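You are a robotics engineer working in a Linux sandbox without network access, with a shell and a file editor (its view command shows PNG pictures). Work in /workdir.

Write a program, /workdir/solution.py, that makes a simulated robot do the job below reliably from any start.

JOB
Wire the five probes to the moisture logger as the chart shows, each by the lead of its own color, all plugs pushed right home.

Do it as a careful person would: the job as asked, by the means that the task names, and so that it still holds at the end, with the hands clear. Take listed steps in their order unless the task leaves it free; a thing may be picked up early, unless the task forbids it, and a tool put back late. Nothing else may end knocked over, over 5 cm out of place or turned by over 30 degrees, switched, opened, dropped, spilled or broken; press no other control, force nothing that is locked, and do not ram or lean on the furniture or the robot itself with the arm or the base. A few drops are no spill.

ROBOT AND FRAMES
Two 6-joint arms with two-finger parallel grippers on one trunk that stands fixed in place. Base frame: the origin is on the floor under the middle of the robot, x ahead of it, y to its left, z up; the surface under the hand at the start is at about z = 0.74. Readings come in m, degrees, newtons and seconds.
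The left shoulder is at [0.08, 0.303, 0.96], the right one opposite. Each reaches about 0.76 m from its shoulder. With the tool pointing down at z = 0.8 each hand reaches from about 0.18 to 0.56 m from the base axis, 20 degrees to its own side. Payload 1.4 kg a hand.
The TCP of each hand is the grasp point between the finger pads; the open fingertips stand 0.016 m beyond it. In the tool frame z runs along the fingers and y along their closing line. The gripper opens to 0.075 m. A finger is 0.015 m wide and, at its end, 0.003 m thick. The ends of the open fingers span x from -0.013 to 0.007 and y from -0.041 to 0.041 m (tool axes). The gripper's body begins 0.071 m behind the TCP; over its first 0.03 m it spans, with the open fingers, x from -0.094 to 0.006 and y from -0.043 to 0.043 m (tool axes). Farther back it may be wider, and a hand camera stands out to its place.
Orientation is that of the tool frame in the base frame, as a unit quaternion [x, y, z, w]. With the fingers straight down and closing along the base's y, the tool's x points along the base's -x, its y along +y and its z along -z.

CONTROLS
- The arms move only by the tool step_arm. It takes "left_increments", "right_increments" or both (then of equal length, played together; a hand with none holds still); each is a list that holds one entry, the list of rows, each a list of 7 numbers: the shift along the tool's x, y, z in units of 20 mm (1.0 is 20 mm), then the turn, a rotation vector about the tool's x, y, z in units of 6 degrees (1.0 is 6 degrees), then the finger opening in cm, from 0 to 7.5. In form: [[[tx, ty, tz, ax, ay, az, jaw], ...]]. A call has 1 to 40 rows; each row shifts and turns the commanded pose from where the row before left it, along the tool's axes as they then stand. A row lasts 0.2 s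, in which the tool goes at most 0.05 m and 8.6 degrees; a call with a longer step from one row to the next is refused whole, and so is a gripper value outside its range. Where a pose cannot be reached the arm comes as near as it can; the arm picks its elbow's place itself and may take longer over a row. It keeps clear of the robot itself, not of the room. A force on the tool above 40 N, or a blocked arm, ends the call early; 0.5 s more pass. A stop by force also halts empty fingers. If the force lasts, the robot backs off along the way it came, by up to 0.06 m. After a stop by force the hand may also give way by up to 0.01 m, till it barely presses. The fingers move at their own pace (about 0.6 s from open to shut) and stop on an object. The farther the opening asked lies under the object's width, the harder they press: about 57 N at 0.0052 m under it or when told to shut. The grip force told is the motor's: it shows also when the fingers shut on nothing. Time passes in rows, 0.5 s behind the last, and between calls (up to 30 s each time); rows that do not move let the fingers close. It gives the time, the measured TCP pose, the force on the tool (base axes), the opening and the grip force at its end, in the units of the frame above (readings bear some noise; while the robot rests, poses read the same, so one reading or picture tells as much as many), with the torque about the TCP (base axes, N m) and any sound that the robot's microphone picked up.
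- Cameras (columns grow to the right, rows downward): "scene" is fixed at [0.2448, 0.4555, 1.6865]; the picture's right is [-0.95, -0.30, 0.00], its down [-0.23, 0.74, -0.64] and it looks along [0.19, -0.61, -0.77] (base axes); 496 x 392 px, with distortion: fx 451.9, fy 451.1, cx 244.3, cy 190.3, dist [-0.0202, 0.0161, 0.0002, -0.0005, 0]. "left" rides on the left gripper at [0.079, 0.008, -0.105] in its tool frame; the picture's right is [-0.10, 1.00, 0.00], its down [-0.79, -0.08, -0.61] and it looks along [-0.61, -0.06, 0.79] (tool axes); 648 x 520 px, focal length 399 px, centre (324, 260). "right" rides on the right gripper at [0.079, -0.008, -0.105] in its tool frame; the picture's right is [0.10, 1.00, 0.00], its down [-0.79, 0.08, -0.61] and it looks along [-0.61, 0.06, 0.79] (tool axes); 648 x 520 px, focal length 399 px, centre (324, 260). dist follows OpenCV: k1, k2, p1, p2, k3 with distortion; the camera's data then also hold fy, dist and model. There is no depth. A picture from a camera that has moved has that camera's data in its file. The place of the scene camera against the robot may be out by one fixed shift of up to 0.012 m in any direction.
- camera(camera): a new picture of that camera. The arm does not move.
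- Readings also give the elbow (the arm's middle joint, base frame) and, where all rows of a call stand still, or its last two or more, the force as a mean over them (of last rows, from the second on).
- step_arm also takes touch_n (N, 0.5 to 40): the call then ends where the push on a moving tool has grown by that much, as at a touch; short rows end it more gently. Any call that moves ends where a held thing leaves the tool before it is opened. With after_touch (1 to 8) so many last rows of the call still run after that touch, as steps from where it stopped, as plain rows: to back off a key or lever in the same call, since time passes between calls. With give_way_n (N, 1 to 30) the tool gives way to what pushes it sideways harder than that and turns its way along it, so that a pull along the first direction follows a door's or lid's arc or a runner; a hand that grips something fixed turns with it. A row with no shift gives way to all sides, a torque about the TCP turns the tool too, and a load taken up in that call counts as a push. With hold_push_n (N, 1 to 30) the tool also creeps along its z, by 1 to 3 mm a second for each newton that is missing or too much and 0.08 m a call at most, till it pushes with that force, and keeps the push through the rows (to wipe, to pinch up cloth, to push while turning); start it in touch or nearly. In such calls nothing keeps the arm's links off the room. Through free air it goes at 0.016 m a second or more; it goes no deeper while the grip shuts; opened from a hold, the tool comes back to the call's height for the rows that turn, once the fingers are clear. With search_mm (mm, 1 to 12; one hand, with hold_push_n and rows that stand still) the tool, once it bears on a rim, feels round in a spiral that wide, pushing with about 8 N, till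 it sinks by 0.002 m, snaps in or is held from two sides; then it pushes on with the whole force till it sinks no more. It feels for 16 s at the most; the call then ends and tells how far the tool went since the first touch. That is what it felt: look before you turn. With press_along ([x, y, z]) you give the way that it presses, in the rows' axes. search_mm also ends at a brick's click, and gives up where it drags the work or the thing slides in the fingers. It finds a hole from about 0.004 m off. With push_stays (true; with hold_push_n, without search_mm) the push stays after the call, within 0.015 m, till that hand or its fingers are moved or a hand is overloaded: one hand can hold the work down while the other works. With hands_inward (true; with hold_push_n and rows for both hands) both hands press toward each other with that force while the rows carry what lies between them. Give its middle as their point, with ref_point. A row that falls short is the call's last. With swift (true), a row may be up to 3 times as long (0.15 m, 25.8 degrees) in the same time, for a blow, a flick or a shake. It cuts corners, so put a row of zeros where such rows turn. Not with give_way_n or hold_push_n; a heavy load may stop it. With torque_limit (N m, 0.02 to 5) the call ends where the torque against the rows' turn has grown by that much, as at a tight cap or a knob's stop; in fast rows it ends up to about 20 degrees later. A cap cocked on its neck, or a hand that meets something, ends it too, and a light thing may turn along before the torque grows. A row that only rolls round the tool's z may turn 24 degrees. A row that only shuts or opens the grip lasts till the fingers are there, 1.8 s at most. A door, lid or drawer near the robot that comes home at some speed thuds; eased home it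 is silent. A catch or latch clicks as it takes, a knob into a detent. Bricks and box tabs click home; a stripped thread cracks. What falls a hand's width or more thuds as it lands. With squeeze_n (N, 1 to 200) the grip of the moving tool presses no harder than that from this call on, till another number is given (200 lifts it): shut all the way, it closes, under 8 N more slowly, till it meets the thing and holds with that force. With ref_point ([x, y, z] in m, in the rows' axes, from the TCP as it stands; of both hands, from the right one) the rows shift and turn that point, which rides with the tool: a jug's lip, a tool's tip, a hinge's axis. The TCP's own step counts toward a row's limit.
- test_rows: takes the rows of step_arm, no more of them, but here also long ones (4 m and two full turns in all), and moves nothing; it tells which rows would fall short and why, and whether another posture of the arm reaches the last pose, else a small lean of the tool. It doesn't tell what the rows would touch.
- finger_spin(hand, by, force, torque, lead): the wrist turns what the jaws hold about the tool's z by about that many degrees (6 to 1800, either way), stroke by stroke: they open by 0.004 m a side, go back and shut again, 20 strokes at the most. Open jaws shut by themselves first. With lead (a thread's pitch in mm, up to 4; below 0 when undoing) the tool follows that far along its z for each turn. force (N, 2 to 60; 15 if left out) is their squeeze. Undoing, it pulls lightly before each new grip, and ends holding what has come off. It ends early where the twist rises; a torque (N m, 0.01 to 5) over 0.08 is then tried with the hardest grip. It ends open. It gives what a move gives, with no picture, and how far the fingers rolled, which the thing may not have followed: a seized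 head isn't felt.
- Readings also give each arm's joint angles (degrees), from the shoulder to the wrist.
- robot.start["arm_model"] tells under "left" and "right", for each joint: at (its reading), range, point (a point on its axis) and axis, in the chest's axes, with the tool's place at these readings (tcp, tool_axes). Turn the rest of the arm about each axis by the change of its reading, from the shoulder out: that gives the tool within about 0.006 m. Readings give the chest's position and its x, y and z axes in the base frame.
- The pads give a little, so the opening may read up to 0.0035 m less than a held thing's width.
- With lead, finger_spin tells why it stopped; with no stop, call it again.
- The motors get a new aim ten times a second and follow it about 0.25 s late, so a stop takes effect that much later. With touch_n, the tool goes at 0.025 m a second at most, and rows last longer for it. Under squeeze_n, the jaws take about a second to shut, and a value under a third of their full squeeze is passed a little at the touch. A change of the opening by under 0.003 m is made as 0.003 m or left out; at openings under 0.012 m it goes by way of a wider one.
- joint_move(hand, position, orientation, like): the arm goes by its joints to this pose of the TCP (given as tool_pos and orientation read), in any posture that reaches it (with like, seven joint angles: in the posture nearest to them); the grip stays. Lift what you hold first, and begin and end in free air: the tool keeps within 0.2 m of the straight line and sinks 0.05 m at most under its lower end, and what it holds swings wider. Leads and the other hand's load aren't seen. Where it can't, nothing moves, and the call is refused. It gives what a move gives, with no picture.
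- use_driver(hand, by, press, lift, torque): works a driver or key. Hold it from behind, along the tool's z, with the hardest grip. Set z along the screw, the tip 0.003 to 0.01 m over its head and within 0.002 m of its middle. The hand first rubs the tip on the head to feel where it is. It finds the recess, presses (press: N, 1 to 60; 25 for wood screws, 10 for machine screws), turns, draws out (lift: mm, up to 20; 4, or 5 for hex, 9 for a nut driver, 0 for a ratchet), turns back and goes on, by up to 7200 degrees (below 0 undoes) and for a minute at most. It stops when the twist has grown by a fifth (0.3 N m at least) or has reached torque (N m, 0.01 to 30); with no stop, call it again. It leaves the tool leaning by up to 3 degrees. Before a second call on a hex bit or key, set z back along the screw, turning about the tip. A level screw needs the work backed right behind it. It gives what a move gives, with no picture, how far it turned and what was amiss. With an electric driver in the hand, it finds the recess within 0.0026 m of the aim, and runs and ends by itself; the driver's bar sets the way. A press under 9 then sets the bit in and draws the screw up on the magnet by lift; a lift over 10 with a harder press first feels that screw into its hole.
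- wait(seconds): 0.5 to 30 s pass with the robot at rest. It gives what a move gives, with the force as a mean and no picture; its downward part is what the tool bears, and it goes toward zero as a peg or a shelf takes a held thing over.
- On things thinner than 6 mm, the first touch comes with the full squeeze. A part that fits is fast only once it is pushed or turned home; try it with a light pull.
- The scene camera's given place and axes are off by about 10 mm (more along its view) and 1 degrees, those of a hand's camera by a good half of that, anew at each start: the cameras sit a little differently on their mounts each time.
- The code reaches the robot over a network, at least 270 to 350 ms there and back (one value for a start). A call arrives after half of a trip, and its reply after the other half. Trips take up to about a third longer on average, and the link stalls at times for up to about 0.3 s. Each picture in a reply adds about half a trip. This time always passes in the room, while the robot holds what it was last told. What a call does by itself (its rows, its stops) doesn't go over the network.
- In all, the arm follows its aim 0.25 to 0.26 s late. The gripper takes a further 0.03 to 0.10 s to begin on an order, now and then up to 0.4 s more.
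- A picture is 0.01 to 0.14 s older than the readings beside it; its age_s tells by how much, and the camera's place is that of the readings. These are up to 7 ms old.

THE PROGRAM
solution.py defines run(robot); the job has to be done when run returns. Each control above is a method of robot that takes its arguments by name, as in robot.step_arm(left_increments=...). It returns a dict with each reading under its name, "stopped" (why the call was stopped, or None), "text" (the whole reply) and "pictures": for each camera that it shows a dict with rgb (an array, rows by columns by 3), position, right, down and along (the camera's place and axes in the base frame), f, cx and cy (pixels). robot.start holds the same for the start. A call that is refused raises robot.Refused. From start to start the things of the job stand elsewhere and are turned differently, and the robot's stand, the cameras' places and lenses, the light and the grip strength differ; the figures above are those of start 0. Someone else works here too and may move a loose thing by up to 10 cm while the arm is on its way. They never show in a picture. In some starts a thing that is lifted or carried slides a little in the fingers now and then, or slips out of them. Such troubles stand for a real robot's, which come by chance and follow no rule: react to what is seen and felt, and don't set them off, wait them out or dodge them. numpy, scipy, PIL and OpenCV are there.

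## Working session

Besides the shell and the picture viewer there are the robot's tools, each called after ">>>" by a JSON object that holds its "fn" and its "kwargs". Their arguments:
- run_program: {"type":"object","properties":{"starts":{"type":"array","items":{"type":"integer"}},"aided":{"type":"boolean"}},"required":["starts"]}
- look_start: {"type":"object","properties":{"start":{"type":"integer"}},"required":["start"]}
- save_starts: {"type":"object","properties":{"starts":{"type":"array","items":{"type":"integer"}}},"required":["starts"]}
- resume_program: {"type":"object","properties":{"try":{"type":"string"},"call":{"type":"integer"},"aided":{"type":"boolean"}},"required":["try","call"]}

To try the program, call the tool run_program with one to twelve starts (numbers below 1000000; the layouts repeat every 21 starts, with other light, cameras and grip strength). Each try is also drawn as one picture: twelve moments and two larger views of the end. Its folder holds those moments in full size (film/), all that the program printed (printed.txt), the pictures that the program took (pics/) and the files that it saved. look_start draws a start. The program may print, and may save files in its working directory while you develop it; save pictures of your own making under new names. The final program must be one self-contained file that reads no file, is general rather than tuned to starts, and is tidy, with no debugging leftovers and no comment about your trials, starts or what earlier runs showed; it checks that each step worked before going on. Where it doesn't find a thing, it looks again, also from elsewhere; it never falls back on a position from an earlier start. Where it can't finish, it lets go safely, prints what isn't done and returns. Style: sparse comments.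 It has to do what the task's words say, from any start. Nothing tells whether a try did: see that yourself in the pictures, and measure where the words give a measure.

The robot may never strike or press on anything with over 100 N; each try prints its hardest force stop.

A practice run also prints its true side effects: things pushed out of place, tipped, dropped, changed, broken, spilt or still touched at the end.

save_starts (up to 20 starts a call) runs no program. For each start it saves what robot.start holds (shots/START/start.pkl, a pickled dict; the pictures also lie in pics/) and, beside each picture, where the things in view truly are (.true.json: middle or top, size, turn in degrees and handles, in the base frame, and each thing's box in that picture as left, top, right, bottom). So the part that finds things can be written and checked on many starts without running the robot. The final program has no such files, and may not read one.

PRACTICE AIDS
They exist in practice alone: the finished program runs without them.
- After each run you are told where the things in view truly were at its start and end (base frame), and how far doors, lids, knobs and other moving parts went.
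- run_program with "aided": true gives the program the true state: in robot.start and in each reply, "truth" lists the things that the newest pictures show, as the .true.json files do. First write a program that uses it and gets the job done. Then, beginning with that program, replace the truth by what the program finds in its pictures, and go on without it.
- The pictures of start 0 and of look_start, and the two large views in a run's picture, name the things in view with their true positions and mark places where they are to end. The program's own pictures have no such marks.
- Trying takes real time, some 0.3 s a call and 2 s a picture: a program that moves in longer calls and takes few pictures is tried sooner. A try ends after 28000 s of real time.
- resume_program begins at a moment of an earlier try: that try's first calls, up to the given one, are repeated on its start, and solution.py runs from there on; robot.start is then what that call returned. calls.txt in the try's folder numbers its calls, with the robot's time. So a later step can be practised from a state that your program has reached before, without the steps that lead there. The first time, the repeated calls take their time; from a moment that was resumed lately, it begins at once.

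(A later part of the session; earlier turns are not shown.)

```bash
cd /workdir && cat src/core.py src/arm.py
```

```text
import collections
import functools
import itertools

import cv2
import numpy as np
from scipy.optimize import least_squares
from scipy.sparse.csgraph import dijkstra, minimum_spanning_tree
from scipy.spatial import KDTree
from scipy.spatial.transform import Rotation as Rot

UP = np.array([0.0, 0.0, 1.0])
JOINTS = [0, 1, 3, 4, 5, 6]
LAG_RISING = np.radians([0.24, 1.07, 0.72, 0.64, 0.66, 0.53])
LAG_FALLING = np.radians([-0.28, -1.06, -1.1, -0.68, -0.66, -0.58])
BACKLASH = np.radians([0.2, 0, 0, 0, 0, 0])
STIFFNESS = np.array([80.0, 80, 80, 10, 10, 10])
# A finger in sections along the tool's z: z, x of its sloping flank, thickness.
FINGER = [(0.016, -0.004, 0.003), (0.0, -0.016, 0.006), (-0.03, -0.042, 0.016), (-0.054, -0.094, 0.028)]
FINGERTIPS = np.array([[0.0024, -0.0411, 0.016], [0.0024, 0.0411, 0.016]])

TABLE, PORT_Z, PROBE_TOP, SOCKET_Z = 0.74, 0.7853, 0.79, 0.81
PORT_PITCH, PORT_RADIUS, PORT_SETBACK, SOCKET_RADIUS = 0.0454, 0.0095, 0.004, 0.014
PLUG_RADIUS, PLUG_HALF, PIN_RADIUS, PIN_LENGTH = 0.0065, 0.0142, 0.002, 0.014
MAP_CORNER, MAP_SIZE, MAP_CELL = np.array([0.1, -1.1]), (230, 550), 0.004
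CORD_RADIUS, CORD_LENGTH, LEAD_LENGTH, LANE_STEP = 0.002, 0.426, 0.53, 0.025
PINCH, LEVER, STEEPEST = np.array([-0.001, 0.0, 0.0095]), 0.033, 66
HOVER, TRAVEL_Z, HOIST_Z, BODY_FRONT = 0.06, 0.89, 1.39, 0.155
COLOURS = ("blue", "green", "yellow", "white", "red")
CORES = ("blue", "yellow", "red")
ENDS = ("port", "probe")

Lay = collections.namedtuple("Lay", "cost poses roll line", defaults=[None] * 3)
Grasp = collections.namedtuple("Grasp", "cost arm centre axis part tilt opening angles which", defaults=[None] * 8)
# The parts by which a lead is taken; the neck is the raised cord just behind a plug.
Part = collections.namedtuple("Part", "radius height setback squeeze openings")
PLUG = Part(PLUG_RADIUS, PLUG_RADIUS, 0, 200, (0.0098, 0.0142))
NECK = Part(0.003, 0.006, 0.026, 12, (0.0008, 0.0142))
CORD = Part(CORD_RADIUS, CORD_RADIUS, 0, 8, (0.0008, 0.0052))


def unit(v):
    v = np.asarray(v, float)
    return v / max(np.linalg.norm(v), 1e-12)


def norm(v):
    return float(np.linalg.norm(v))


def turn(v):
    return cv2.Rodrigues(np.asarray(v, float))[0]


def turn_of(R):
    return Rot.from_matrix(R).as_rotvec()


def heading(deg):
    return np.array([np.cos(np.radians(deg)), np.sin(np.radians(deg)), 0.0])


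def frame(z, x):
    """Axes with the given z and with x as near to the given one as can be."""
    z = unit(z)
    x = unit(x - np.dot(x, z) * z)
    return np.column_stack([x, np.cross(z, x), z])


def wrap(angle):
    return (angle + np.pi) % (2 * np.pi) - np.pi


def flat(v):
    return np.asarray(v, float) * [1, 1, 0]


def at_height(p, z):
    return flat(p) + UP * z


def lengths(v):
    return np.linalg.norm(v, axis=-1)


def other(end):
    return ENDS[end == ENDS[0]]


def shortfall(value, wanted):
    return np.maximum(wanted - value, 0)


def distances(points, others):
    return KDTree(np.vstack([*others, [9, 9, 9]])).query(points)[0]


def circle(radius, count=36):
    angle = np.linspace(0, 2 * np.pi, count, endpoint=False)
    return radius * np.column_stack([np.cos(angle), np.sin(angle), 0 * angle])


def turns(axis, angles):
    return Rot.from_rotvec(np.multiply.outer(np.atleast_1d(angles), axis)).as_matrix()


class Kinematics:
    """A base yaw, three parallel pitch joints, a wrist yaw and a roll."""

    def __init__(self, start, side):
        model = start["arm_model"][side]
        chest = np.array(start["chest position"])
        self.at = np.radians(model["at"])[JOINTS]
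        self.range = np.radians(model["range"])[JOINTS]
        self.point = np.array(model["point"])[JOINTS] + chest
        self.axis = np.array([unit(model["axis"][k]) for k in JOINTS])
        self.tcp = np.array(model["tcp"]) + chest
        self.axes = Rot.from_matrix(np.array(model["tool_axes"]).T).as_matrix()
        wrist = self.point[5] + self.axis[5] * np.dot(self.point[4] - self.point[5], self.axis[5])
        self.wrist = self.axes.T @ (wrist - self.tcp)
        outward = np.cross(self.axis[1], UP)
        self.bearing = np.arctan2(outward[1], outward[0])
        chain = np.vstack([self.point[1:4], wrist]) - self.point[0]
        chain = chain @ outward - 1j * chain[:, 2]
        self.shoulder, self.links = chain[0], np.diff(chain)
        self.range[2] = self.at[2] - np.angle(self.links[1] / self.links[0]) + 0.35, self.range[2, 1] - 0.17
        self.range[4] += 0.2, -0.2
        self.pitch = np.arctan2(-self.axes[2, 2], self.axes[:, 2] @ outward)
        self.yaw = np.arcsin(self.axes[:, 2] @ self.axis[1])
        self.yaw_sign = np.sign(np.cross(self.axis[4], self.axes[:, 2]) @ self.axis[1])

    def forward(self, q):
        """The tool's position and axes, and a point on each joint's axis."""
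        R, t = np.eye(3), np.zeros(3)
        points = np.empty((6, 3))
        for i, d in enumerate(q - self.at):
            points[i] = R @ self.point[i] + t
            R = R @ turn(self.axis[i] * d)
            t = points[i] - R @ self.point[i]
        return R @ self.tcp + t, R @ self.axes, points

    def inverse(self, p, R):
        """Joint angles for one pose or many; the elbow is straight where the arm is too short."""
        single = np.ndim(R) == 2 and np.ndim(p) == 1
        R = np.reshape(R, (-1, 3, 3))
        w = p + R @ self.wrist - self.point[0]
        R = np.broadcast_to(R, (len(w), 3, 3))
        z = R[:, :, 2]
        bearing = np.arctan2(w[:, 1], w[:, 0])
        c, s = np.cos(bearing), np.sin(bearing)
        pitch = wrap(np.arctan2(-z[:, 2], z[:, 0] * c + z[:, 1] * s) - self.pitch)
        upper, fore, last = self.links
        span = np.hypot(w[:, 0], w[:, 1]) - 1j * w[:, 2] - self.shoulder - last * np.exp(1j * pitch)
        cosine = (abs(span) ** 2 - abs(upper) ** 2 - abs(fore) ** 2) / (2 * abs(upper * fore))
        elbow = np.arccos(np.clip(cosine, -1, 1)) - np.angle(fore / upper)
        lift = np.angle(span / (upper + fore * np.exp(1j * elbow)))
        yaw = (np.arcsin(np.clip(z[:, 1] * c - z[:, 0] * s, -1, 1)) - self.yaw) * self.yaw_sign
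        swivel = wrap(bearing - self.bearing)
        rest = (turns(UP, swivel) @ turns(self.axis[1], pitch) @ turns(self.axis[4], yaw)).transpose(0, 2, 1)
        roll = Rot.from_matrix(rest @ R @ self.axes.T).as_rotvec() @ self.axis[5]
        q = np.column_stack([swivel * self.axis[0, 2], lift, elbow, pitch - lift - elbow, yaw, roll])
        q = wrap(q + self.at)
        return q[0] if single else q

    def margin(self, q):
        """Degrees to the nearest joint stop; a straight elbow and a sideways wrist count as stops."""
        return np.degrees(np.minimum(q - self.range[:, 0], self.range[:, 1] - q)).min(axis=-1)


class Arm:
    """One arm. Its poses are true ones: the readings as corrected by the calibration."""

    def __init__(self, robot, side):
        self.robot, self.side = robot, side
        self.sign = 1 if side == "left" else -1
        self.kin = Kinematics(robot.start, side)
        self.base = flat(self.kin.point[0])
        self.errors, self.slack, self.snapped = np.zeros(15), np.zeros(6), False
        self.read(robot.start)
        self.aim = self.told
        self.jaw, self.mount, self.held, self.tether = 7.5, None, None, None

    def read(self, reply):
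        side = self.side
        self.told = np.array(reply[side + "_tool_pos"]), Rot.from_quat(reply[side + "_orientation"]).as_matrix()
        self.q = self.kin.inverse(*self.told)
        self.flipped = np.radians(reply[side + "_joint angles"][3]) < self.kin.range[2, 0] - 0.35
        self.opening = reply[side + "_opening"]
        self.snapped = self.snapped or "snap" in reply["text"]

    def pose(self, q=None):
        p, R, _ = self.kin.forward((self.q + self.slack if q is None else q) + self.errors[:6])
        return p + self.errors[12:], R

    def eye(self, p, R):
        return p + R @ (self.mount[0] + self.errors[6:9]), R @ turn(self.errors[9:12]) @ self.mount[1]

    def joints(self, p, R):
        return self.kin.inverse(p - self.errors[12:], R) - self.errors[:6]

    def margin(self, p, R):
        return self.kin.margin(self.joints(p, R))

    def upright(self, p, toward, lean=0.0):
        """Fingers down, the camera to one side, then leant so that the fingers point away from the base."""
        return turn(np.cross(unit(flat(p) - self.base), UP) * np.radians(lean)) @ frame(-UP, toward)

    def look(self):
        picture = self.robot.camera(camera=self.side)["pictures"][self.side]
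        if self.mount is None:
            p, R = self.told
            self.mount = R.T @ (picture["position"] - p), R.T @ camera_axes(picture)
        view = View(picture, self)
        trace(view)
        return view

    def play(self, track, rest=2, **options):
        """Command a row of joint angles, as finely as the rows ask. False if the arm was stopped."""
        poses, last = [], self.kin.inverse(*self.aim)
        for q in track:
            probe = [self.kin.forward(last + (q - last) * u)[:2] for u in np.linspace(0, 1, 9)]
            need = max(max(norm(b[0] - a[0]) / 0.036, np.degrees(norm(turn_of(a[1].T @ b[1]))) / 7)
                       for a, b in zip(probe, probe[1:]))
            count = max(int(np.ceil(8 * need)), 1)
            poses += [self.kin.forward(last + (q - last) * k / count)[:2] for k in range(1, count + 1)]
            last = q
        poses += (poses[-1:] or [self.aim]) * rest
        for k in range(0, len(poses), 40):
            rows = []
            for p, R in poses[k:k + 40]:
                shift, spin = self.aim[1].T @ (p - self.aim[0]), np.degrees(turn_of(self.aim[1].T @ R))
                rows.append([float(v) for v in (*shift / 0.02, *spin / 6, self.jaw)])
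                self.aim = p, R
            reply = self.robot.step_arm(**{self.side + "_increments": [rows]}, **options)
            self.read(reply)
            trace(self, reply)
            lag = self.kin.inverse(*self.aim) - self.q
            self.slack = np.where(abs(lag) > np.radians(0.15), -BACKLASH * np.sign(lag), self.slack)
            if reply["stopped"] or "out of reach" in reply["text"] or self.flipped:
                self.settle()
                return False
        return True

    def settle(self):
        """Make the commanded pose known again, with the elbow up, after a call that ended early."""
        q = np.clip(self.q, *self.kin.range.T)
        p, R = self.aim = self.kin.forward(q)[:2]
        try:
            self.read(self.robot.joint_move(hand=self.side, position=p.tolist(), like=np.insert(np.degrees(q), 2, 0).tolist(),
                                            orientation=Rot.from_matrix(R).as_quat().tolist()))
        except self.robot.Refused as refusal:
            log('! refused', refusal)
            self.aim = self.told

    def leading(self, track):
        """The aims that bring the joints, which lag by their friction, along a track."""
        aims, q, aim = [], self.q + self.slack, self.kin.inverse(*self.aim)
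        for target in track:
            moves = np.abs(target - q) > np.radians(0.08)
            aim = np.where(moves, target + np.where(target > q, LAG_RISING + BACKLASH, LAG_FALLING - BACKLASH), aim)
            q = np.where(moves, target, q)
            aims.append(aim)
        return aims

    def line(self, start, end, step):
        (p0, R0), (p1, R1) = start, end
        spin = turn_of(R0.T @ R1)
        count = int(np.ceil(max(norm(p1 - p0) / step, np.degrees(norm(spin)) / 6, 1)))
        return [(p0 + (p1 - p0) * k / count, R0 @ turn(spin * k / count)) for k in range(1, count + 1)]

    def follow(self, poses, rest=2):
        track = [self.joints(*pose) for pose in poses]
        return self.play(self.leading([q for q in track if self.kin.margin(q) > -3]), rest)

    def move(self, p, R=None, step=0.025, rest=2):
        now = self.pose()
        return self.follow(self.line(now, (p, now[1] if R is None else R), step), rest)

    def travel(self, p, R, jaw=None):
        """Go up, set the fingers, go across above all that stands on the table, and down.

        The way lies higher where a held lead would hang slack.
        """
        def raised(p, R):
            rise = max(TRAVEL_Z - hand_at(p, R, self.opening)[:, 2].min(), 0)
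            lifts = [rise]
            if self.tether is not None:
                taut = self.tether[2] + np.sqrt(max(0.3 ** 2 - norm(flat(p - self.tether)) ** 2, 0))
                lifts = np.linspace(max(min(taut, 1.06) - p[2], rise), rise, 4)
            inward = unit(self.base - flat(p))
            places = np.array([p + lift * UP + k * rise * inward for k in np.arange(0, 1.01, 0.1) for lift in lifts])
            return places[np.minimum(self.margin(places, R), 2).argmax()], R

        now = self.pose()
        first, last = raised(*now), raised(p, R)
        track = np.linspace(self.joints(*first), self.joints(*last), 40)
        if self.kin.margin(track[-1]) < -3:
            return False
        count = np.degrees(np.abs(track[-1] - track[0]) * [1.5, 1.5, 1.5, 1, 1, 1]).max() / 6
        across = [raised(*self.pose(q)) for q in np.linspace(track[0], track[-1], int(count) + 2)[1:]]
        up = self.line(now, first, 0.03)
        if jaw not in (None, self.jaw):
            if len(up) > 1 and not self.follow(up, 0):
                return False
            self.jaw, up = jaw, []
        return self.follow(up + across + self.line(last, (p, R), 0.025))

    def inch(self, step, rows=1):
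        """Turn joints by small angles against their friction; the others get an aim that leaves them where they are."""
        lag = np.where(step > 0, LAG_RISING, LAG_FALLING)
        lead = (self.kin.inverse(*self.aim) - self.q) / lag
        lead = lag * np.where(lead > 0.4, np.minimum(lead, 2), 0.9)
        aim = np.where(abs(step) > 0.001, step + lead + BACKLASH * np.sign(step) + self.slack, (LAG_RISING + LAG_FALLING) / 2)
        return self.play([self.q + aim - step * rest for rest in np.linspace(0, 1, rows)[::-1]])

    def tip(self, pose=None):
        """The tip of the held plug, or else of the fingers."""
        p, R = pose or self.pose()
        return p + R @ (FINGERTIPS.mean(axis=0) if self.held is None else self.held[0])

    def jacobian(self):
        p, R, points = self.kin.forward(self.q)
        axes = np.array([turn_of(self.kin.forward(self.q + 1e-3 * step)[1] @ R.T) for step in np.eye(6)]) / 1e-3
        return np.cross(axes, self.tip((p, R)) - points).T

    def rise(self, height):
        """Move the tip up or down by the shoulder alone, along an arc that friction cannot bend."""
        z = self.tip()[2]
        self.inch(np.eye(6)[1] * height / self.jacobian()[2, 1])
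        return self.tip()[2] - z

    def touch_down(self, z, known):
        """Lower the held tip onto a surface at about that height, or at just that height if it is known."""
        self.rise(z - 0.003 - self.tip()[2])
        for _ in range(6):
            if (known and self.tip()[2] < z + 0.0006) or self.rise(-0.004) > -0.002:
                break

    def steer(self, target):
        """Move the held tip by the wrist alone onto the shoulder's arc through the target."""
        for _ in range(4):
            step, jacobian = np.zeros(6), self.jacobian()
            step[3:5] = np.linalg.solve(jacobian[:, [1, 3, 4]], target - self.tip())[1:]
            log('  steer', np.degrees(step[3:5] * 10))
            if norm(jacobian @ step) < 0.0004:
                break
            self.inch(np.clip(step, -0.04, 0.04), 4)

    def press(self, force, rows=1, q=None):
        """Aim the joints so far beyond where they stand that the held tip bears with this force."""
        spring = force @ self.jacobian() / STIFFNESS
        q = self.q if q is None else q
        aim = q + spring + np.clip(2 * spring + 10 * (q - self.q), LAG_FALLING, LAG_RISING)
        return self.play(np.linspace(self.kin.inverse(*self.aim), aim, rows + 1)[1:], 1)

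    def grip(self, jaw, rest=1, **options):
        self.jaw = jaw
        return self.play([], rest, **options)

    def holds(self, part=NECK):
        return part.openings[0] < self.opening < part.openings[1]
```

```bash
cd /workdir && sed -n 1,360p src/job.py
```

```text
class Unfinished(Exception):
    pass


class Job:
    def __init__(self, robot):
        self.robot = robot
        self.arms = [Arm(robot, side) for side in ("left", "right")]
        self.bench = Bench()
        self.busy = None

    def park(self, arm):
        outward = heading(60 * arm.sign)
        p = arm.base + 0.3 * outward + 1.05 * UP
        arm.travel(p, arm.upright(p, -outward, 25))

    def use(self, arm):
        if self.busy not in (None, arm):
            self.park(self.busy)
            arm.settle()
        self.busy = arm
        return arm

    def nearest(self, point):
        return min(self.arms, key=lambda arm: norm(arm.base - flat(point)) - 0.06 * (arm is self.busy))

    def glance(self, target, distance=0.3, roll=0, arm=None):
        """A picture from above the target, or None if no arm gets there."""
        arm = arm or self.nearest(target)
        inward = unit(arm.base - flat(target))
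        for lean, extra in sorted(itertools.product(range(0, 55, 6), range(-100, 101, 20)),
                                  key=lambda c: c[0] + abs(c[1]) / 2):
            R = arm.upright(target, turn(UP * np.radians(roll + extra)) @ inward, lean)
            eye, axes = arm.eye(np.zeros(3), R)
            sight = axes @ unit([0, -0.3, 1])
            p = target - sight * max(distance, (0.9 + eye[2] - target[2]) / max(-sight[2], 0.3)) - eye
            if arm.margin(p, R) > 4:
                self.use(arm).travel(p, R, 7.5)
                return arm.look()
        return None

    def survey(self):
        """Find the logger, the probes, the table's rim and the leads, and calibrate both arms on the way."""
        bench, sights, tips = self.bench, [], []

        def note(view):
            if view is not None:
                sights.append((view, find_rings(view), find_sockets(view, 0.12), []))

        self.use(self.arms[1])
        for arm in self.arms:
            for bearing, radius, lean in ((50, 0.3, 3), (30, 0.42, 10), (0, 0.42, 10), (0, 0.23, 0),
                                          (-40, 0.29, 3), (-32, 0.42, 10)):
                outward = heading(bearing * arm.sign)
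                p = arm.base + radius * outward + UP
                self.use(arm).travel(p, arm.upright(p, -outward, lean))
                note(arm.look())
        for attempt in range(6):
            points = max((view.on_plane(rings, PORT_Z) for view, rings, *_ in sights[::-1]),
                         key=lambda points: len(points) + 10 * (row_of_ports(points) is not None))
            if row_of_ports(points) is not None:
                bench.set_ports(points[row_of_ports(points)])
                break
            if len(points):
                note(self.glance(np.median(points, axis=0), 0.36, (0, 40, -40)[attempt % 3]))
        else:
            raise Unfinished("the logger was not found")
        ports = bench.ports()
        main = self.nearest(ports[2])
        for arm in sorted(self.arms, key=lambda arm: arm is main):
            if arm is main:
                shots = [(ports[0], 0.24, 70), (ports[1], 0.22, 10), (ports[2] + [0.06, 0, 0], 0.32, 0),
                         (ports[3], 0.22, -20), (ports[4], 0.24, -75)]
            else:
                end = ports[0 if arm.sign > 0 else 4]
                shots = [(end + [0.05, 0, 0], 0.3, 50), (end, 0.28, 0), (end + [0.1, 0.1 * arm.sign, 0], 0.28, -60)]
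            for shot in [(ports[2] + [0.1, 0.48 * arm.sign, 0], 0.38, 0)] + shots:
                note(self.glance(*shot, arm))
            own = [view for view, *_ in sights if view.arm is arm]
            pixels = find_fingertips(own)
            if pixels is not None:
                tips.append((own[0], pixels))
        for roll, aside in itertools.product((40, -40, 0), (0, -0.28, 0.28)):
            if bench.guess_sockets(sights):
                break
            note(self.glance(ports[2] + [0.12, aside, 0], 0.26, roll))
        else:
            raise Unfinished("not every probe was found")
        for loose in (True, False):
            bench.calibrate(self.arms, tips, sights, loose)
        views = [view for view, *_ in sights]
        bench.map_table(views)
        for colour in COLOURS:
            bench.plugs[colour] = merge_plugs(views, colour, bench)
            for view, _, _, plugs in sights:
                plugs += [(colour, view.project(centre)) for centre, *_ in find_plugs(view, colour, bench)]
        bench.calibrate(self.arms, tips, sights, False)
        bench.map_table(views)
        lid = bench.lid()
        bench.lid_pattern = pattern(max(views, key=lambda view: view.shows(lid).mean() - norm(view.origin - ports[2]) / 2), lid)
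        for colour in COLOURS:
            bench.plugs[colour] = merge_plugs(views, colour, bench)
            bench.cords[colour] = trace_cord(find_cord(views, colour, bench, TABLE + 0.009, 0.6), None)[0]
            bench.places[colour] = [centre for centre, _ in bench.plugs[colour]] or list(bench.cords[colour][::50])
        for view in views:
            bench.note(view)
        self.study_chart(main)

    def study_chart(self, arm):
        for aside, lean in itertools.product((0, 0.15, -0.15, 0.3, -0.3), (38, 46)):
            outward = unit(flat(self.bench.ports()[2]) + [0.4, aside, 0] - arm.base)
            p = arm.base + 0.36 * outward + 1.05 * UP
            self.use(arm).travel(p, arm.upright(p, -outward, lean), 0)
            self.bench.wiring = read_chart(arm.look())
            if self.bench.wiring:
                return
        raise Unfinished("the chart could not be read")

    def inspect(self, target, distance=0.3, rolls=(0,)):
        views = list(filter(None, (self.glance(target, distance, roll) for roll in rolls)))
        for view in views:
            self.bench.note(view)
        return views

    def spot_plugs(self, colour, views):
        bench = self.bench
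        bench.plugs[colour] = merge_plugs(views, colour, bench)[:2 if bench.anchor(colour) is None else 1]
        bench.places[colour] = [centre for centre, _ in bench.plugs[colour]] or bench.places[colour]
        log('located', colour, *[str(c * 1000) + str(a[:2] * 100) for c, a in bench.plugs[colour]], len(views), 'views', views and true_all(views[0], colour, self))
        return views

    def locate(self, colour):
        """Look for the loose plugs of a lead where they are expected."""
        views = []
        for target in self.bench.places[colour]:
            if not any(self.bench.shown(view, target + circle(0.04, 8)).mean() > 0.7 for view in views):
                views += self.inspect(target)
        return self.spot_plugs(colour, views)

    def traced(self, colour, views):
        """A cord's points, directions and ways; a loose lead is first taken to lie flat on the table."""
        anchor = self.bench.anchor(colour)
        for top, least in ((TABLE + 0.009, 0.6), (0.93, 1.0))[anchor is not None:]:
            cord, axes, way = trace_cord(find_cord(views, colour, self.bench, top, least), anchor)
            if way.max(initial=0) > 0.25:
                break
        return cord, axes, way

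    def search(self, colour):
        """Follow the cord of a lead in pictures from three sides: from where it is expected, else all over the table."""
        bench, views, visited = self.bench, [], []
        anchor, known, middle = bench.anchor(colour), bench.places[colour], at_height(bench.ports()[2], TABLE)
        if anchor is None:
            grid = [middle + [x, y, 0] for x in (0, 0.27) for y in np.arange(-0.5, 0.51, 0.25)]
            targets = known + sorted(grid, key=lambda place: norm(place - (known + [middle])[0]))
        else:
            targets = [anchor + 0.25 * (place - anchor) for place in known[:1]] + [anchor] + known + list(anchor + circle(0.15, 4))
        while targets and (anchor is None or len(views) < 9):
            target = targets.pop(0)
            if distances(flat(target), visited) < 0.08:
                continue
            visited.append(flat(target))
            first = self.inspect(target, 0.38)
            if first and cord_mask(first[0], colour).sum() > 150:
                views = views[-6:] + first + self.inspect(target, 0.38, (80, -80))
                cord, _, way = self.traced(colour, views)
                log('  traced', colour, [view.n for view in views], len(way), way.max(initial=0).round(2))
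                enough = 0.36 if len(views) < 9 else 0.1 if bench.plugs[colour] else 0.25
                if len(way) and (way.max() > enough if anchor is None else
                                 way.max() > 0.38 or bench.mapped(bench.ground, cord[way.argmax()]) < 0.008):
                    break
                targets[:0] = cord[np.argsort(way)[-1:]]
        return self.spot_plugs(colour, views)

    def seat_costs(self, colour, end):
        """For each arm: the cost of plugging into that hole, and the best angle between the plug and the fingers."""
        hole = self.bench.hole(colour, end)
        return {arm: min((plan_seat(arm, self.bench, hole, held_at(angle - 4), heading(0))[0] + (angle - 19) ** 2 / 30, angle)
                         for angle in range(22, 44, 3)) for arm in self.arms}

    def seats(self, colour, end):
        """For each arm: the usual cost of standing a plug up and plugging it into that hole."""
        hole = self.bench.hole(colour, end)
        return {arm: cost + (plan_pivot(arm, self.bench, colour, 78, goal, hole)[0] if cost < np.inf else 0)
                for arm, (cost, goal) in self.seat_costs(colour, end).items()}

    def plan_plugging(self, colour, end):
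        """The best way to pick up a plug of a lead and to stand it up for that hole: extra cost, grasp and angle."""
        bench, best = self.bench, (np.inf, None, None)
        usual = min(*self.seats(colour, end).values(), 30)
        for arm, (seat, goal) in self.seat_costs(colour, end).items():
            for centre, axis in bench.plugs[colour]:
                grasp = plan_grasp(arm, bench, one_rod(centre, axis), PLUG, PIN_FIRST_ANGLES)
                cost = seat + grasp.cost - usual
                if cost < best[0]:
                    cost += plan_pivot(arm, bench, colour, angle_of(gripped(grasp)), goal, centre)[0]
                    log('    option', arm.side, centre * 1000, 'seat', round(seat, 1), goal, 'grasp', round(grasp.cost, 1), 'usual', round(usual, 1), 'extra', round(cost, 1))
                    if cost < best[0]:
                        best = cost, grasp, goal
        return best

    def plan_put_down(self, arm, colour, end, plug):
        plan = plan_lay if self.bench.anchor(colour) is None else plan_place
        return plan(arm, self.bench, colour, plug, self.seats(colour, end))

    def plan_by_plug(self, colour, end):
        """The best grasp of a plug or its neck for moving a lead."""
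        best = np.inf, Grasp(np.inf)
        kinds = (PLUG, PLUG_ANGLES), (NECK, NECK_ANGLES)
        for kind, arm, (centre, axis) in itertools.product(kinds, self.arms, self.bench.plugs[colour]):
            grasp = plan_grasp(arm, self.bench, one_rod(centre, axis), *kind)
            if grasp.cost < best[0]:
                cost = grasp.cost + self.plan_put_down(arm, colour, end, gripped(grasp)).cost
                log('  by plug', arm.side, centre * 1000, *np.round([grasp.cost, cost], 1))
                if cost < best[0]:
                    best = cost, grasp
        return best[1]

    def plan_by_cord(self, colour, end, clouds, traced):
        """The best grasp of the cord for moving a lead, the way along the cord to it, and how to lay the lead out."""
        bench, anchor, best = self.bench, self.bench.anchor(colour), (np.inf, Grasp(np.inf), None, None)
        rods, ways = cord_rods(bench, colour, clouds, *traced)
        for arm in self.arms:
            grasp = plan_grasp(arm, bench, rods, CORD, CORD_ANGLES)
            if grasp.arm:
                lay = (self.plan_put_down(arm, colour, end, None) if anchor is None else
                       plan_draw(arm, bench, colour, end, ways[grasp.which], np.sign(grasp.tilt[0, 0]), self.seats(colour, end)))
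                log('  by cord', arm.side, grasp.centre * 1000, *np.round([grasp.cost, lay.cost, ways[grasp.which]], 2))
                if grasp.cost + lay.cost < best[0]:
                    best = grasp.cost + lay.cost, grasp, ways[grasp.which], lay
        return best[1:]

    def sight_rod(self, view, colour, grasp, cord):
        """The middle and the axis of the plug or the piece of cord that is about to be grasped, or None."""
        if grasp.part is CORD:
            across = np.cross(UP, grasp.axis)
            shift = cord_shift(view, colour, grasp.centre + cord, across)
            return None if shift is None else (grasp.centre + shift * across, grasp.axis)
        seen = [plug[:2] for plug in find_plugs(view, colour, self.bench)
                if plug[1] @ grasp.axis > 0.7 and norm(plug[0] - grasp.centre) < 0.02]
        return min(seen, key=lambda plug: norm(plug[0] - grasp.centre), default=None)

    def approach(self, grasp, colour):
        """Come down over a plug or a cord, looking at it twice. Gives the grasp as it then stands, or None."""
        bench, arm, cord = self.bench, self.use(grasp.arm), self.bench.cords[colour] - grasp.centre
        spot = grasp.centre - grasp.part.setback * grasp.axis
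        doubts, tries = (sum(norm(place - spot) < 0.015 for place in places) for places in (bench.doubted, bench.tried))
        arm.settle()
        for gap, go in ((HOVER, arm.travel), (0.024, arm.move)):
            p, R = grasp_pose(grasp.centre, grasp.axis, grasp.part, grasp.tilt)
            arm.jaw = 100 * grasp.opening
            go(p - gap * R[:, 2], R)
            view = arm.look()
            seen = self.sight_rod(view, colour, grasp, cord[lengths(cord - 0.006 * UP) < 0.02])
            log('  seen', view.n, seen and ((seen[0] - grasp.centre) * 1000, seen[1][:2] * 100))
            if seen:
                grasp = grasp._replace(centre=seen[0], axis=seen[1])
            if gap == HOVER and not (seen or doubts) and view.shows(grasp.centre + np.outer([-0.022, 0, 0.022], grasp.axis)).all():
                bench.doubted.append(spot)
                return None
            if gap == HOVER and grasp.part is PLUG and tries < 2 and crowding(view, grasp.centre, grasp.axis) > 0.16:
                log('! crowded')
                bench.tried.append(spot)
                return None
            if arm.margin(*grasp_pose(grasp.centre, grasp.axis, grasp.part, grasp.tilt)) < -1:
                alike = grasp.angles[np.cos(np.radians(grasp.angles[:, 0])) * grasp.tilt[0, 0] > 0]
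                grasp = plan_grasp(arm, bench, one_rod(grasp.centre, grasp.axis), grasp.part, alike)
                log('! replan', round(grasp.cost, 1))
                if grasp.arm is None:
                    bench.tried.append(spot)
                    return None
        return grasp

    def pinch(self, grasp, lift):
        """Set the fingers down round a part of a lead, shut them and lift it. False if they then hold nothing."""
        arm, part = grasp.arm, grasp.part
        p, R = grasp_pose(grasp.centre, grasp.axis, part, grasp.tilt)
        p = p + (0.008 * abs(grasp.tilt[0, 1]) - 0.002) * grasp.axis * (part is PLUG)
        # A leaning hand shuts toward its lower finger, which stays where it stands on the table.
        p = p + R[:, 1] * np.clip(0.9 * R[2, 1], -0.5, 0.5) * min(grasp.opening / 2 - part.radius, 0.009)
        arm.move(p - 0.014 * R[:, 2], R, rest=1)
        if norm(np.cross(arm.pose()[0] - p, R[:, 2])) > 0.002:
            arm.inch(arm.joints(p - 0.012 * R[:, 2], R) - arm.q - arm.slack, 2)
        arm.move(p - 0.004 * UP, R, 0.006)
        if arm.pose()[0][2] < p[2] - 0.002:
            arm.move(p - 0.01 * UP, R, 0.006, 1)
        for _ in range(3 if grasp.centre[2] < TABLE + 0.008 else 0):
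            if arm.rise(-0.004 - 0.004 * (abs(R[2, 1]) > 0.2)) > -0.002:
                break
        log('  off', R.T @ (arm.pose()[0] - p) * 1000)
        if abs(R[2, 1]) > 0.1 and part is not PLUG:
            arm.grip(1.25, squeeze_n=20)
            arm.rise(-0.006)
            log('  off2', R.T @ (arm.pose()[0] - p) * 1000)
        arm.grip(0, squeeze_n=20)
        arm.grip(0, 2, squeeze_n=part.squeeze)
        log('  off3', R.T @ (arm.pose()[0] - p) * 1000)
        if arm.holds(part):
            arm.move(p - lift * R[:, 2], R, 0.015)
        log('  holds', arm.holds(part), arm.opening)
        return arm.holds(part)

    def pick_up(self, planned, colour):
        """Take a lead by a plug or by its cord. Gives the grasp as it was made, or None."""
        log('grasp', planned.arm.side, planned.part.radius, planned.centre * 1000, 'cost', round(planned.cost, 1), Rot.from_matrix(planned.tilt).as_euler('ZXY', degrees=True), planned.opening)
        bench, arm, grasp = self.bench, planned.arm, self.approach(planned, colour)
        if grasp is None:
            return None
        lift = HOVER if grasp.part is PLUG or bench.anchor(colour) is None else 0.02
        if self.pinch(grasp, lift) and (grasp.part is not CORD or pinched_colour(arm.look()) in (colour, None)):
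            bench.expect(colour, *bench.places[colour])
            arm.tether = bench.anchor(colour)
            return grasp
        bench.tried.append(planned.centre - planned.part.setback * planned.axis)
        self.let_go(arm, -1.4 * arm.pose()[1][:, 2])
        return None

    def let_go(self, arm, away=UP):
        arm.held = arm.tether = None
        arm.grip(2.4)
        p, R = arm.pose()
        arm.move(p + 0.05 * away, R, 0.012, 0)

    def lower(self, arm):
        """Bring what the arm may still hold down to just over whatever stands below it."""
        p, R = arm.pose()
        places = p - np.outer(np.arange(0, p[2] - TABLE - 0.045, 0.01), UP)
        if arm.holds() and len(places):
            free = (hand_room(self.bench, hand_at(places, R, 0.024)) > 0.03) & (arm.margin(places, R) > 0)
            arm.move(places[max(np.cumprod(free).sum() - 1, 0)], R, 0.015)

    def leave(self, arm, colour, places):
        """Let go of a lead, which is to lie at these places, or else somewhere under the hand."""
        if places is None:
            self.lower(arm)
        self.bench.expect(colour, *([arm.tip()] + self.bench.places[colour][:2] if places is None else places))
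        self.let_go(arm)

    def convey(self, arm, *stages):
        """Follow lists of poses, the last one, which lays the lead down, slowly. False if the lead is lost or caught."""
        for poses in stages:
            step = 0.01 if poses is stages[-1] else 0.022
            track = [pose for a, b in zip([arm.pose()] + poses, poses) for pose in arm.line(a, b, step)]
            if not (arm.follow(track, 4) and arm.holds()):
                log('! LOST')
                return False
        return True

    def hoist(self, arm, lay):
        """Lift a loose lead till it hangs clear of everything, swing it over and let it down."""
        p, first = arm.pose()[0] + 0.08 * UP, lay.poses[0][0]
        top, over = (hanging_pose(arm, at_height(point, HOIST_Z), lay.roll)[0] for point in (p, first))
        log('hoist', lay.line[0] * 1000, lay.line[-1] * 1000, round(lay.cost, 1), np.degrees([roll_of(arm), lay.roll]))
        return self.convey(arm, glide(arm, (p, roll_of(arm)), (at_height(p, HOIST_Z), lay.roll), 16),
                           glide(arm, (top, lay.roll), (over, lay.roll), int(8 + 45 * norm(over - top))),
                           glide(arm, (over, lay.roll), (first, lay.roll), 8), lay.poses)

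    def draw_out(self, arm, anchor, way, lay):
```

```bash
cd /workdir && sed -n 360,700p src/job.py
```

```text
    def draw_out(self, arm, anchor, way, lay):
        """Lift the held cord round its seated plug, neither taut nor slack, and lay the loose plug down."""
        reach, dome = min(way, 0.55 * way + 0.1), []
        ends = (np.r_[arm.pose()[0], roll_of(arm)], np.r_[lay.poses[0][0], lay.roll])
        for *point, roll in np.linspace(*ends, 24):
            offset = flat(point - anchor)
            offset *= min(0.8 * reach / max(norm(offset), 0.01), 1)
            dome.append(hanging_pose(arm, anchor + offset + np.sqrt(reach ** 2 - offset @ offset) * UP, roll))
        log('draw', lay.line[3] * 1000, round(lay.cost, 1), np.degrees([ends[0][3], lay.roll]))
        return self.convey(arm, dome, lay.poses)

    def put_down(self, arm, colour, end, plug):
        """Lay the plug that the arm may still hold beside the logger."""
        lay = self.plan_put_down(arm, colour, end, plug) if arm.holds() else Lay(np.inf)
        log('put down', round(lay.cost, 1), lay.poses and (lay.line[0] * 1000, (lay.line[0] - lay.line[1])[:2] * 4000))
        done = False
        if lay.poses and self.bench.anchor(colour) is None:
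            done = self.hoist(arm, lay)
        elif lay.poses:
            (p, R), = lay.poses
            done = (arm.travel(p + lay.line[1] - lay.line[0] + 0.06 * UP, R) and arm.move(p + 0.02 * UP, R, rest=0)
                    and arm.move(p, R, 0.008))
        self.leave(arm, colour, lay.line[1:2] if done else None)

    def move_by_plug(self, colour, end, planned):
        grasp = self.pick_up(planned, colour)
        if grasp:
            self.put_down(grasp.arm, colour, end, gripped(grasp))

    def move_by_cord(self, colour, planned, way, lay):
        arm, anchor = planned.arm, self.bench.anchor(colour)
        if not self.pick_up(planned, colour):
            return
        if anchor is None:
            self.leave(arm, colour, lay.line[[9, 14]] if self.hoist(arm, lay) else None)
        else:
            self.leave(arm, colour, lay.line[3:4] if self.draw_out(arm, anchor, way, lay) else None)

    def drag(self, arm, lay):
        """Set the shut fingertips down behind a cord and draw them over the table."""
        log('drag', arm.side, lay.line * 1000, round(lay.cost, 1), 'lean', np.degrees(np.arccos(-lay.poses[0][1][2, 2])).round())
        p, R = lay.poses[0]
        self.bench.tried.append(lay.line[0])
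        self.use(arm).settle()
        if not arm.travel(p + 0.03 * UP, R, 2.4):
            return
        arm.grip(0, 2)
        arm.move(p + 0.002 * UP, R, 0.008)
        for _ in range(6):
            if arm.rise(-0.004) > -0.002:
                break
        sink = (arm.pose()[0][2] - p[2] - 0.01) * UP
        arm.follow([pose for (a, A), (b, B) in zip(lay.poses, lay.poses[1:]) for pose in arm.line((a + sink, A), (b + sink, B), 0.007)])
        p, R = arm.pose()
        arm.move(p - 0.06 * R[:, 2], R, 0.012, 0)

    def sight_plug(self, arm, colour):
        """How the plug sits in the fingers, looked at from more than one place if need be; None if it is gone."""
        for _ in range(3):
            if not arm.holds(PLUG):
                break
            plug = find_held(arm.look(), colour)
            if plug is not None:
                return plug
            p, R = arm.pose()
            arm.move(p + 0.03 * UP + 0.03 * unit(arm.base - flat(p)), R)
        return None

    def lever(self, arm, wall, held, goal, lever):
        """One stroke against a wall with the plug held loosely. Gives the pose at its end, or None."""
        inward, shares = wall[1], np.linspace(0, 1, 13)
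        p, R = pivot_path(wall, held, goal, shares, lever)
        go = arm.move if norm(arm.pose()[0] - p[0]) < 0.1 else arm.travel
        if not (go(p[0] - 0.02 * inward + 0.06 * UP, R[0]) and arm.move(p[0] - 0.012 * inward, R[0], 0.015, 0)):
            return None
        arm.grip(0, 2, squeeze_n=1)
        # The arm yields like a spring, so it is aimed beyond the path by as much as it falls short.
        beyond, step = 0.002, 0.008
        for stage in (np.arange(7), np.arange(7, 13), [12, 12], [12, 12], [12, 12]):
            lead = beyond + step * np.minimum(np.arange(1, len(stage) + 1) / 2, 1)
            if not (arm.follow(list(zip(p[stage] + np.outer(lead, inward), R[stage]))) and arm.holds(PLUG)):
                break
            end, k, beyond = arm.pose(), stage[-1], lead[-1]
            step = np.clip((p[k] - end[0] + (R[k] - end[1]) @ PINCH) @ inward, -0.006, 0.006)
            log('  stage', np.round([1000 * beyond, 1000 * step, np.degrees(np.arcsin(-end[1][:, 2] @ inward))], 1))
            if k == 12 and step < 0.0015:
                break
        # The bent cord would turn a loosely held plug back, so the grip tightens before the hand leaves the wall.
        arm.grip(0, 2, squeeze_n=200)
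        p, R = end = arm.pose()
        back = p - 0.012 * inward, R
        arm.follow([back, back] + arm.line(back, (p - 0.03 * inward + 0.065 * UP, R), 0.025))
        return end

    def stand_up(self, arm, colour, held, goal):
        """Lever the plug against a wall until it points nearly along the fingers."""
        plug, wall, deeper = find_held(arm.look(), colour, held - 8, held + 8) or held_at(held), None, 0
        for stroke in range(4):
            last, wall = wall, plan_pivot(arm, self.bench, colour, held, goal, arm.pose()[0])[1]
            if wall is None or not arm.holds(PLUG):
                break
            deeper *= last is not None and norm(flat(wall[0] - last[0])) < 0.04
            log('wall', wall[0] * 1000, wall[1][:2] * 100, wall[2], 'goal', goal, 'deeper', round(deeper * 1000, 1))
            end = self.lever(arm, (wall[0] + deeper * wall[1], *wall[1:]), held, goal, norm(plug[0] - PINCH))
            plug = self.sight_plug(arm, colour)
            if plug is None or angle_of(plug) < goal + 8 + 3 * stroke:
                break
            held = angle_of(plug) + 4
            if end is None or stroke > 0:
                self.bench.stalled.append(wall[0])
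            if end is not None:
                deeper = np.clip((end[0] + end[1] @ plug[0] - wall[0]) @ wall[1] + PIN_RADIUS, -0.004, 0.03)
        arm.held = plug
        return plug is not None and 3 < angle_of(plug) < 46

    def sight_hole(self, arm, colour, end, trail, used):
        """Hold the plug upright over its hole. Gives the hole's place and the pattern round it, or None."""
        bench = self.bench
        for attempt in range(3):
            hole = bench.hole(colour, end)
            cost, R = plan_seat(arm, bench, hole, arm.held, trail, used)
            if cost == np.inf or not arm.travel(hole + 0.026 * UP - R @ arm.held[0], R):
                break
            view, angle = arm.look(), angle_of(arm.held)
            bench.note(view)
            plug = find_held(view, colour, -10, 54)
            if plug is not None and plug[2] > arm.held[2] - 0.3:
                arm.held = plug
            if abs(angle_of(arm.held) - angle) > 2.5 and not attempt:
                continue
            seen = find_hole(view, hole, 0.012) if norm(bench.hole(colour, end) - hole) < 0.008 else None
            log('  hole', view.n, None if seen is None else (seen - hole) * 1000, 'seat', round(cost, 1), 'roll', np.degrees(roll_of(arm)).round(), true_held(view, colour))
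            if seen is not None:
                return seen, hole_pattern(view, seen, 0.018, 0.002 + (PORT_RADIUS if end == "port" else SOCKET_RADIUS))
            arm.move(hole + 0.12 * UP - R @ arm.held[0], R)
            bench.note(arm.look())
            if norm(bench.hole(colour, end) - hole) < 0.004:
                break
        return None

    def insert(self, arm, hole, patch):
        """Set the pin down, see how far off the hole it is and set it down again, till it sinks in; then push it home."""
        R = arm.pose()[1]
        away = unit(flat(hole - arm.eye(*arm.pose())[0]))
        aside = np.cross(UP, away)
        # Where a pin that seems to be on the hole does not sink, its tip is taken to lie a little elsewhere.
        errors = [0.0017 * side for side in (0 * away, away, -away, aside, -aside)]

        def offset():
            view = arm.look()
            shift = match(hole_pattern(view, hole, 0.028), patch)[1]
            miss = view.on_plane(view.project(arm.tip()), hole[2]) - hole - 0.0003 * np.r_[shift, 0] + errors[0]
            log('  offset', view.n, np.array([miss @ away, miss @ aside]) * 1000, 'shift', shift * 0.3, 'tip', (arm.tip() - hole) * 1000, len(errors))
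            return miss

        arc, target = arm.jacobian()[:, 1], hole + 0.003 * away + 0.002 * aside
        arm.move(target + 0.01 * arc / arc[2] - R @ arm.held[0], R, 0.008)
        arm.snapped, level = False, None
        for _ in range(7):
            if not (errors and arm.holds(PLUG)):
                break
            if level:
                arm.steer(target)
            arm.touch_down(level or hole[2], bool(level))
            miss, z = offset(), arm.tip()[2]
            level = z if level is None or abs(z - level - 0.001) < 0.003 or z > level else level
            if abs(miss @ aside) < 0.0025 and miss @ away < 0.0025:
                if 0.0006 < norm(miss) < 0.0025:
                    arm.press(-4 * UP - 2 * unit(miss))
                arm.press(-12 * UP, 3)
                log('  pressed', round((arm.tip()[2] - level) * 1000, 1))
                if arm.snapped or (arm.tip()[2] < level - 0.0035 and offset() @ away < -0.003):
                    return self.push_home(arm, hole, away, level)
                arm.press(-UP, 2)
                miss = offset()
                if arm.tip()[2] < level - 0.0015 and miss @ away < -0.0025:
                    return self.push_home(arm, hole, away, level)
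                if norm(miss) < 0.0012:
                    miss = miss - errors.pop(0) + sum(errors[:1])
            target = arm.tip() - miss
            arm.rise(level + 0.005 - arm.tip()[2] + 0.01 * (miss @ away < -0.006))
        return False

    def push_home(self, arm, hole, away, level):
        """Push ever harder, rocking the plug, until it snaps in. Where it sticks part way, grip it anew."""
        pivot, aside = hole - 0.004 * UP, np.cross(UP, away)
        rocks = ((21, -3, 0), (25, -3, 0), (25, -6, 0), (25, 0, 0), (25, 3, 0), (25, -9, 0), (25, -4, 4), (25, -4, -4),
                 (25, -12, 0), (29, -6, 0), (33, -3, 0), (36, 0, 0))
        for _ in range(3):
            for force in (16, 21):
                if not arm.snapped:
                    arm.press(-force * UP, 2)
                    log('  push', force, 0, 0, arm.snapped)
            p, R = arm.pose()
            for force, a, b in rocks:
                if arm.snapped or not arm.holds(PLUG):
                    break
                tilt = turn(np.radians(a) * aside + np.radians(b) * away)
                arm.press(-force * UP, 2, arm.joints(pivot + tilt @ (p - pivot), tilt @ R))
                log('  push', force, a, b, arm.snapped)
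            arm.press(0 * UP, 2)
            log('  pushed', arm.snapped, 'depth', round((level - arm.tip()[2]) * 1000, 1))
            if arm.snapped or arm.tip()[2] > level - 0.005 or not arm.holds(PLUG):
                break
            arm.grip(1.9, 2)
            arm.grip(0, 3)
        return arm.snapped

    def seat(self, arm, colour, end, trail):
        """Insert the held plug; if that fails, see anew how it sits in the fingers and try from another side."""
        used = []
        while len(used) < 4 and arm.holds(PLUG):
            sighted = self.sight_hole(arm, colour, end, trail, used)
            used.append(arm.pose()[1][:, 0])
            if sighted is None:
                continue
            if self.insert(arm, *sighted):
                return True
            p, R = arm.pose()
            arm.move(p + 0.03 * UP, R, 0.006, 0)
            plug = self.sight_plug(arm, colour)
            if plug is None or not 3 < angle_of(plug) < 46:
                break
            arm.held = plug
        return False

    def plug_in(self, colour, end, planned, goal):
        arm, bench, grasp = planned.arm, self.bench, self.pick_up(planned, colour)
        if grasp is None:
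            return
        trail, places = heading(0), []
        ready = self.stand_up(arm, colour, angle_of(gripped(grasp)), goal)
        if ready and bench.anchor(colour) is None:
            lay = plan_trail(arm, bench, colour, end, arm.held, self.seats(colour, other(end)))
            trail, places = unit(lay.line[1] - lay.line[0]), [lay.line[3]]
            ready = self.hoist(arm, lay)
        if ready and self.seat(arm, colour, end, trail):
            bench.seated.add((colour, end))
            bench.tried, bench.doubted, bench.stalled = [], [], []
            log('SEATED', colour, end)
            self.leave(arm, colour, places)
        else:
            log('FAILED', colour, end)
            self.put_down(arm, colour, end, arm.held or gripped(grasp))
            self.inspect(bench.ports()[2])

    def advance(self, colour, end, limit):
        """Plug in if the cost of that is under the limit; else bring the lead to a better place and return False."""
        bench, clouds = self.bench, {}
        for look in (self.locate, self.search):
            views = look(colour)
            if look == self.search:
                clouds = {c: find_cord(views, c, bench) for c in COLOURS if c != colour}
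            elif any(bench.near_arch(centre) for centre, _ in bench.plugs[colour]):
                continue
            bench.map_arches(clouds)
            cost, grasp, goal = self.plan_plugging(colour, end)
            log('plan', colour, end, round(cost, 1))
            if cost < limit:
                self.plug_in(colour, end, grasp, goal)
                return True
            grasp = self.plan_by_plug(colour, end)
            if grasp.cost < 18:
                self.move_by_plug(colour, end, grasp)
                return False
        traced, cord, drags = self.traced(colour, views), Grasp(np.inf), []
        if len(traced[0]):
            bench.cords[colour] = traced[0]
            cord, way, lay = self.plan_by_cord(colour, end, clouds, traced)
            if bench.anchor(colour) is None and min(cord.cost + 4, grasp.cost) > 22:
                drags = [(arm, drag) for arm in self.arms for drag in [plan_drag(arm, bench, *traced)] if drag.poses]
        if drags:
            self.drag(*min(drags, key=lambda drag: drag[1].cost))
        elif cord.cost + 4 < grasp.cost:
            self.move_by_cord(colour, cord, way, lay)
        elif grasp.arm:
            self.move_by_plug(colour, end, grasp)
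        return False

    def open_ends(self, colour):
        return [end for end in ENDS if (colour, end) not in self.bench.seated]

    def wire(self, colour):
        moves = 0
        for _ in range(10):
            if not self.open_ends(colour) or moves > 6:
                break
            checkpoint(self)
            try:
                moves = 0 if self.advance(colour, self.open_ends(colour)[0], 9 + 4 * moves) else moves + 1
            except (self.robot.Refused, ValueError) as trouble:
                log('! TROUBLE', __import__('traceback').format_exc())
                print(f"A try at the {colour} lead was broken off: {trouble}")
                self.busy.settle()
                self.leave(self.busy, colour, None)
                moves += 1

    def order(self):
        """First the leads in front, whose places are needed; then those behind the cores, before cords arch over them."""
        def rank(colour):
            places = np.reshape(self.bench.places[colour] or [9, 9, 9], (-1, 3))
            ahead, aside = (places[:, :2] - self.bench.logger[:2]).mean(axis=0)
            return 100 + abs(aside) if ahead > 0.1 else 200 * ahead + min(self.plan_plugging(colour, ENDS[0])[0], 20)

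        return sorted((colour for colour in COLOURS if self.open_ends(colour)), key=rank)

    def verify(self):
        """Look over all the holes; one that is empty in two pictures has lost its plug."""
        bench, views = self.bench, []
        for hole in sorted((bench.hole(*key) for key in bench.seated), key=lambda hole: hole[1]):
            if sum(view.shows(hole + circle(0.02, 8)).all() and norm(view.origin - hole) < 0.4 for view in views) < 2:
                views += self.inspect(hole + [0, 0.06, 0], 0.3, (25, -25))
        for (colour, end), count in collections.Counter(key for view in views for key in bench.empty_holes(view)).items():
            log('! EMPTY', colour, end, count)
            if count > 1:
                bench.seated.remove((colour, end))
                bench.expect(colour, bench.hole(colour, end))


def run(robot):
    job = Job(Spy(robot)) if not RESUME else restore(robot)
    try:
        if not job.bench.wiring:
            job.survey()
        for _ in range(3):
            for colour in job.order():
                job.wire(colour)
            job.verify()
            if not any(map(job.open_ends, COLOURS)):
                break
    except (Unfinished, robot.Refused) as trouble:
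        print("Stopped early:", trouble)
    finally:
        dump(job)
    job.park(job.busy)
    for colour in COLOURS:
        for end in job.open_ends(colour):
            print(f"Not done: the {colour} lead is not in its {end}.")
```

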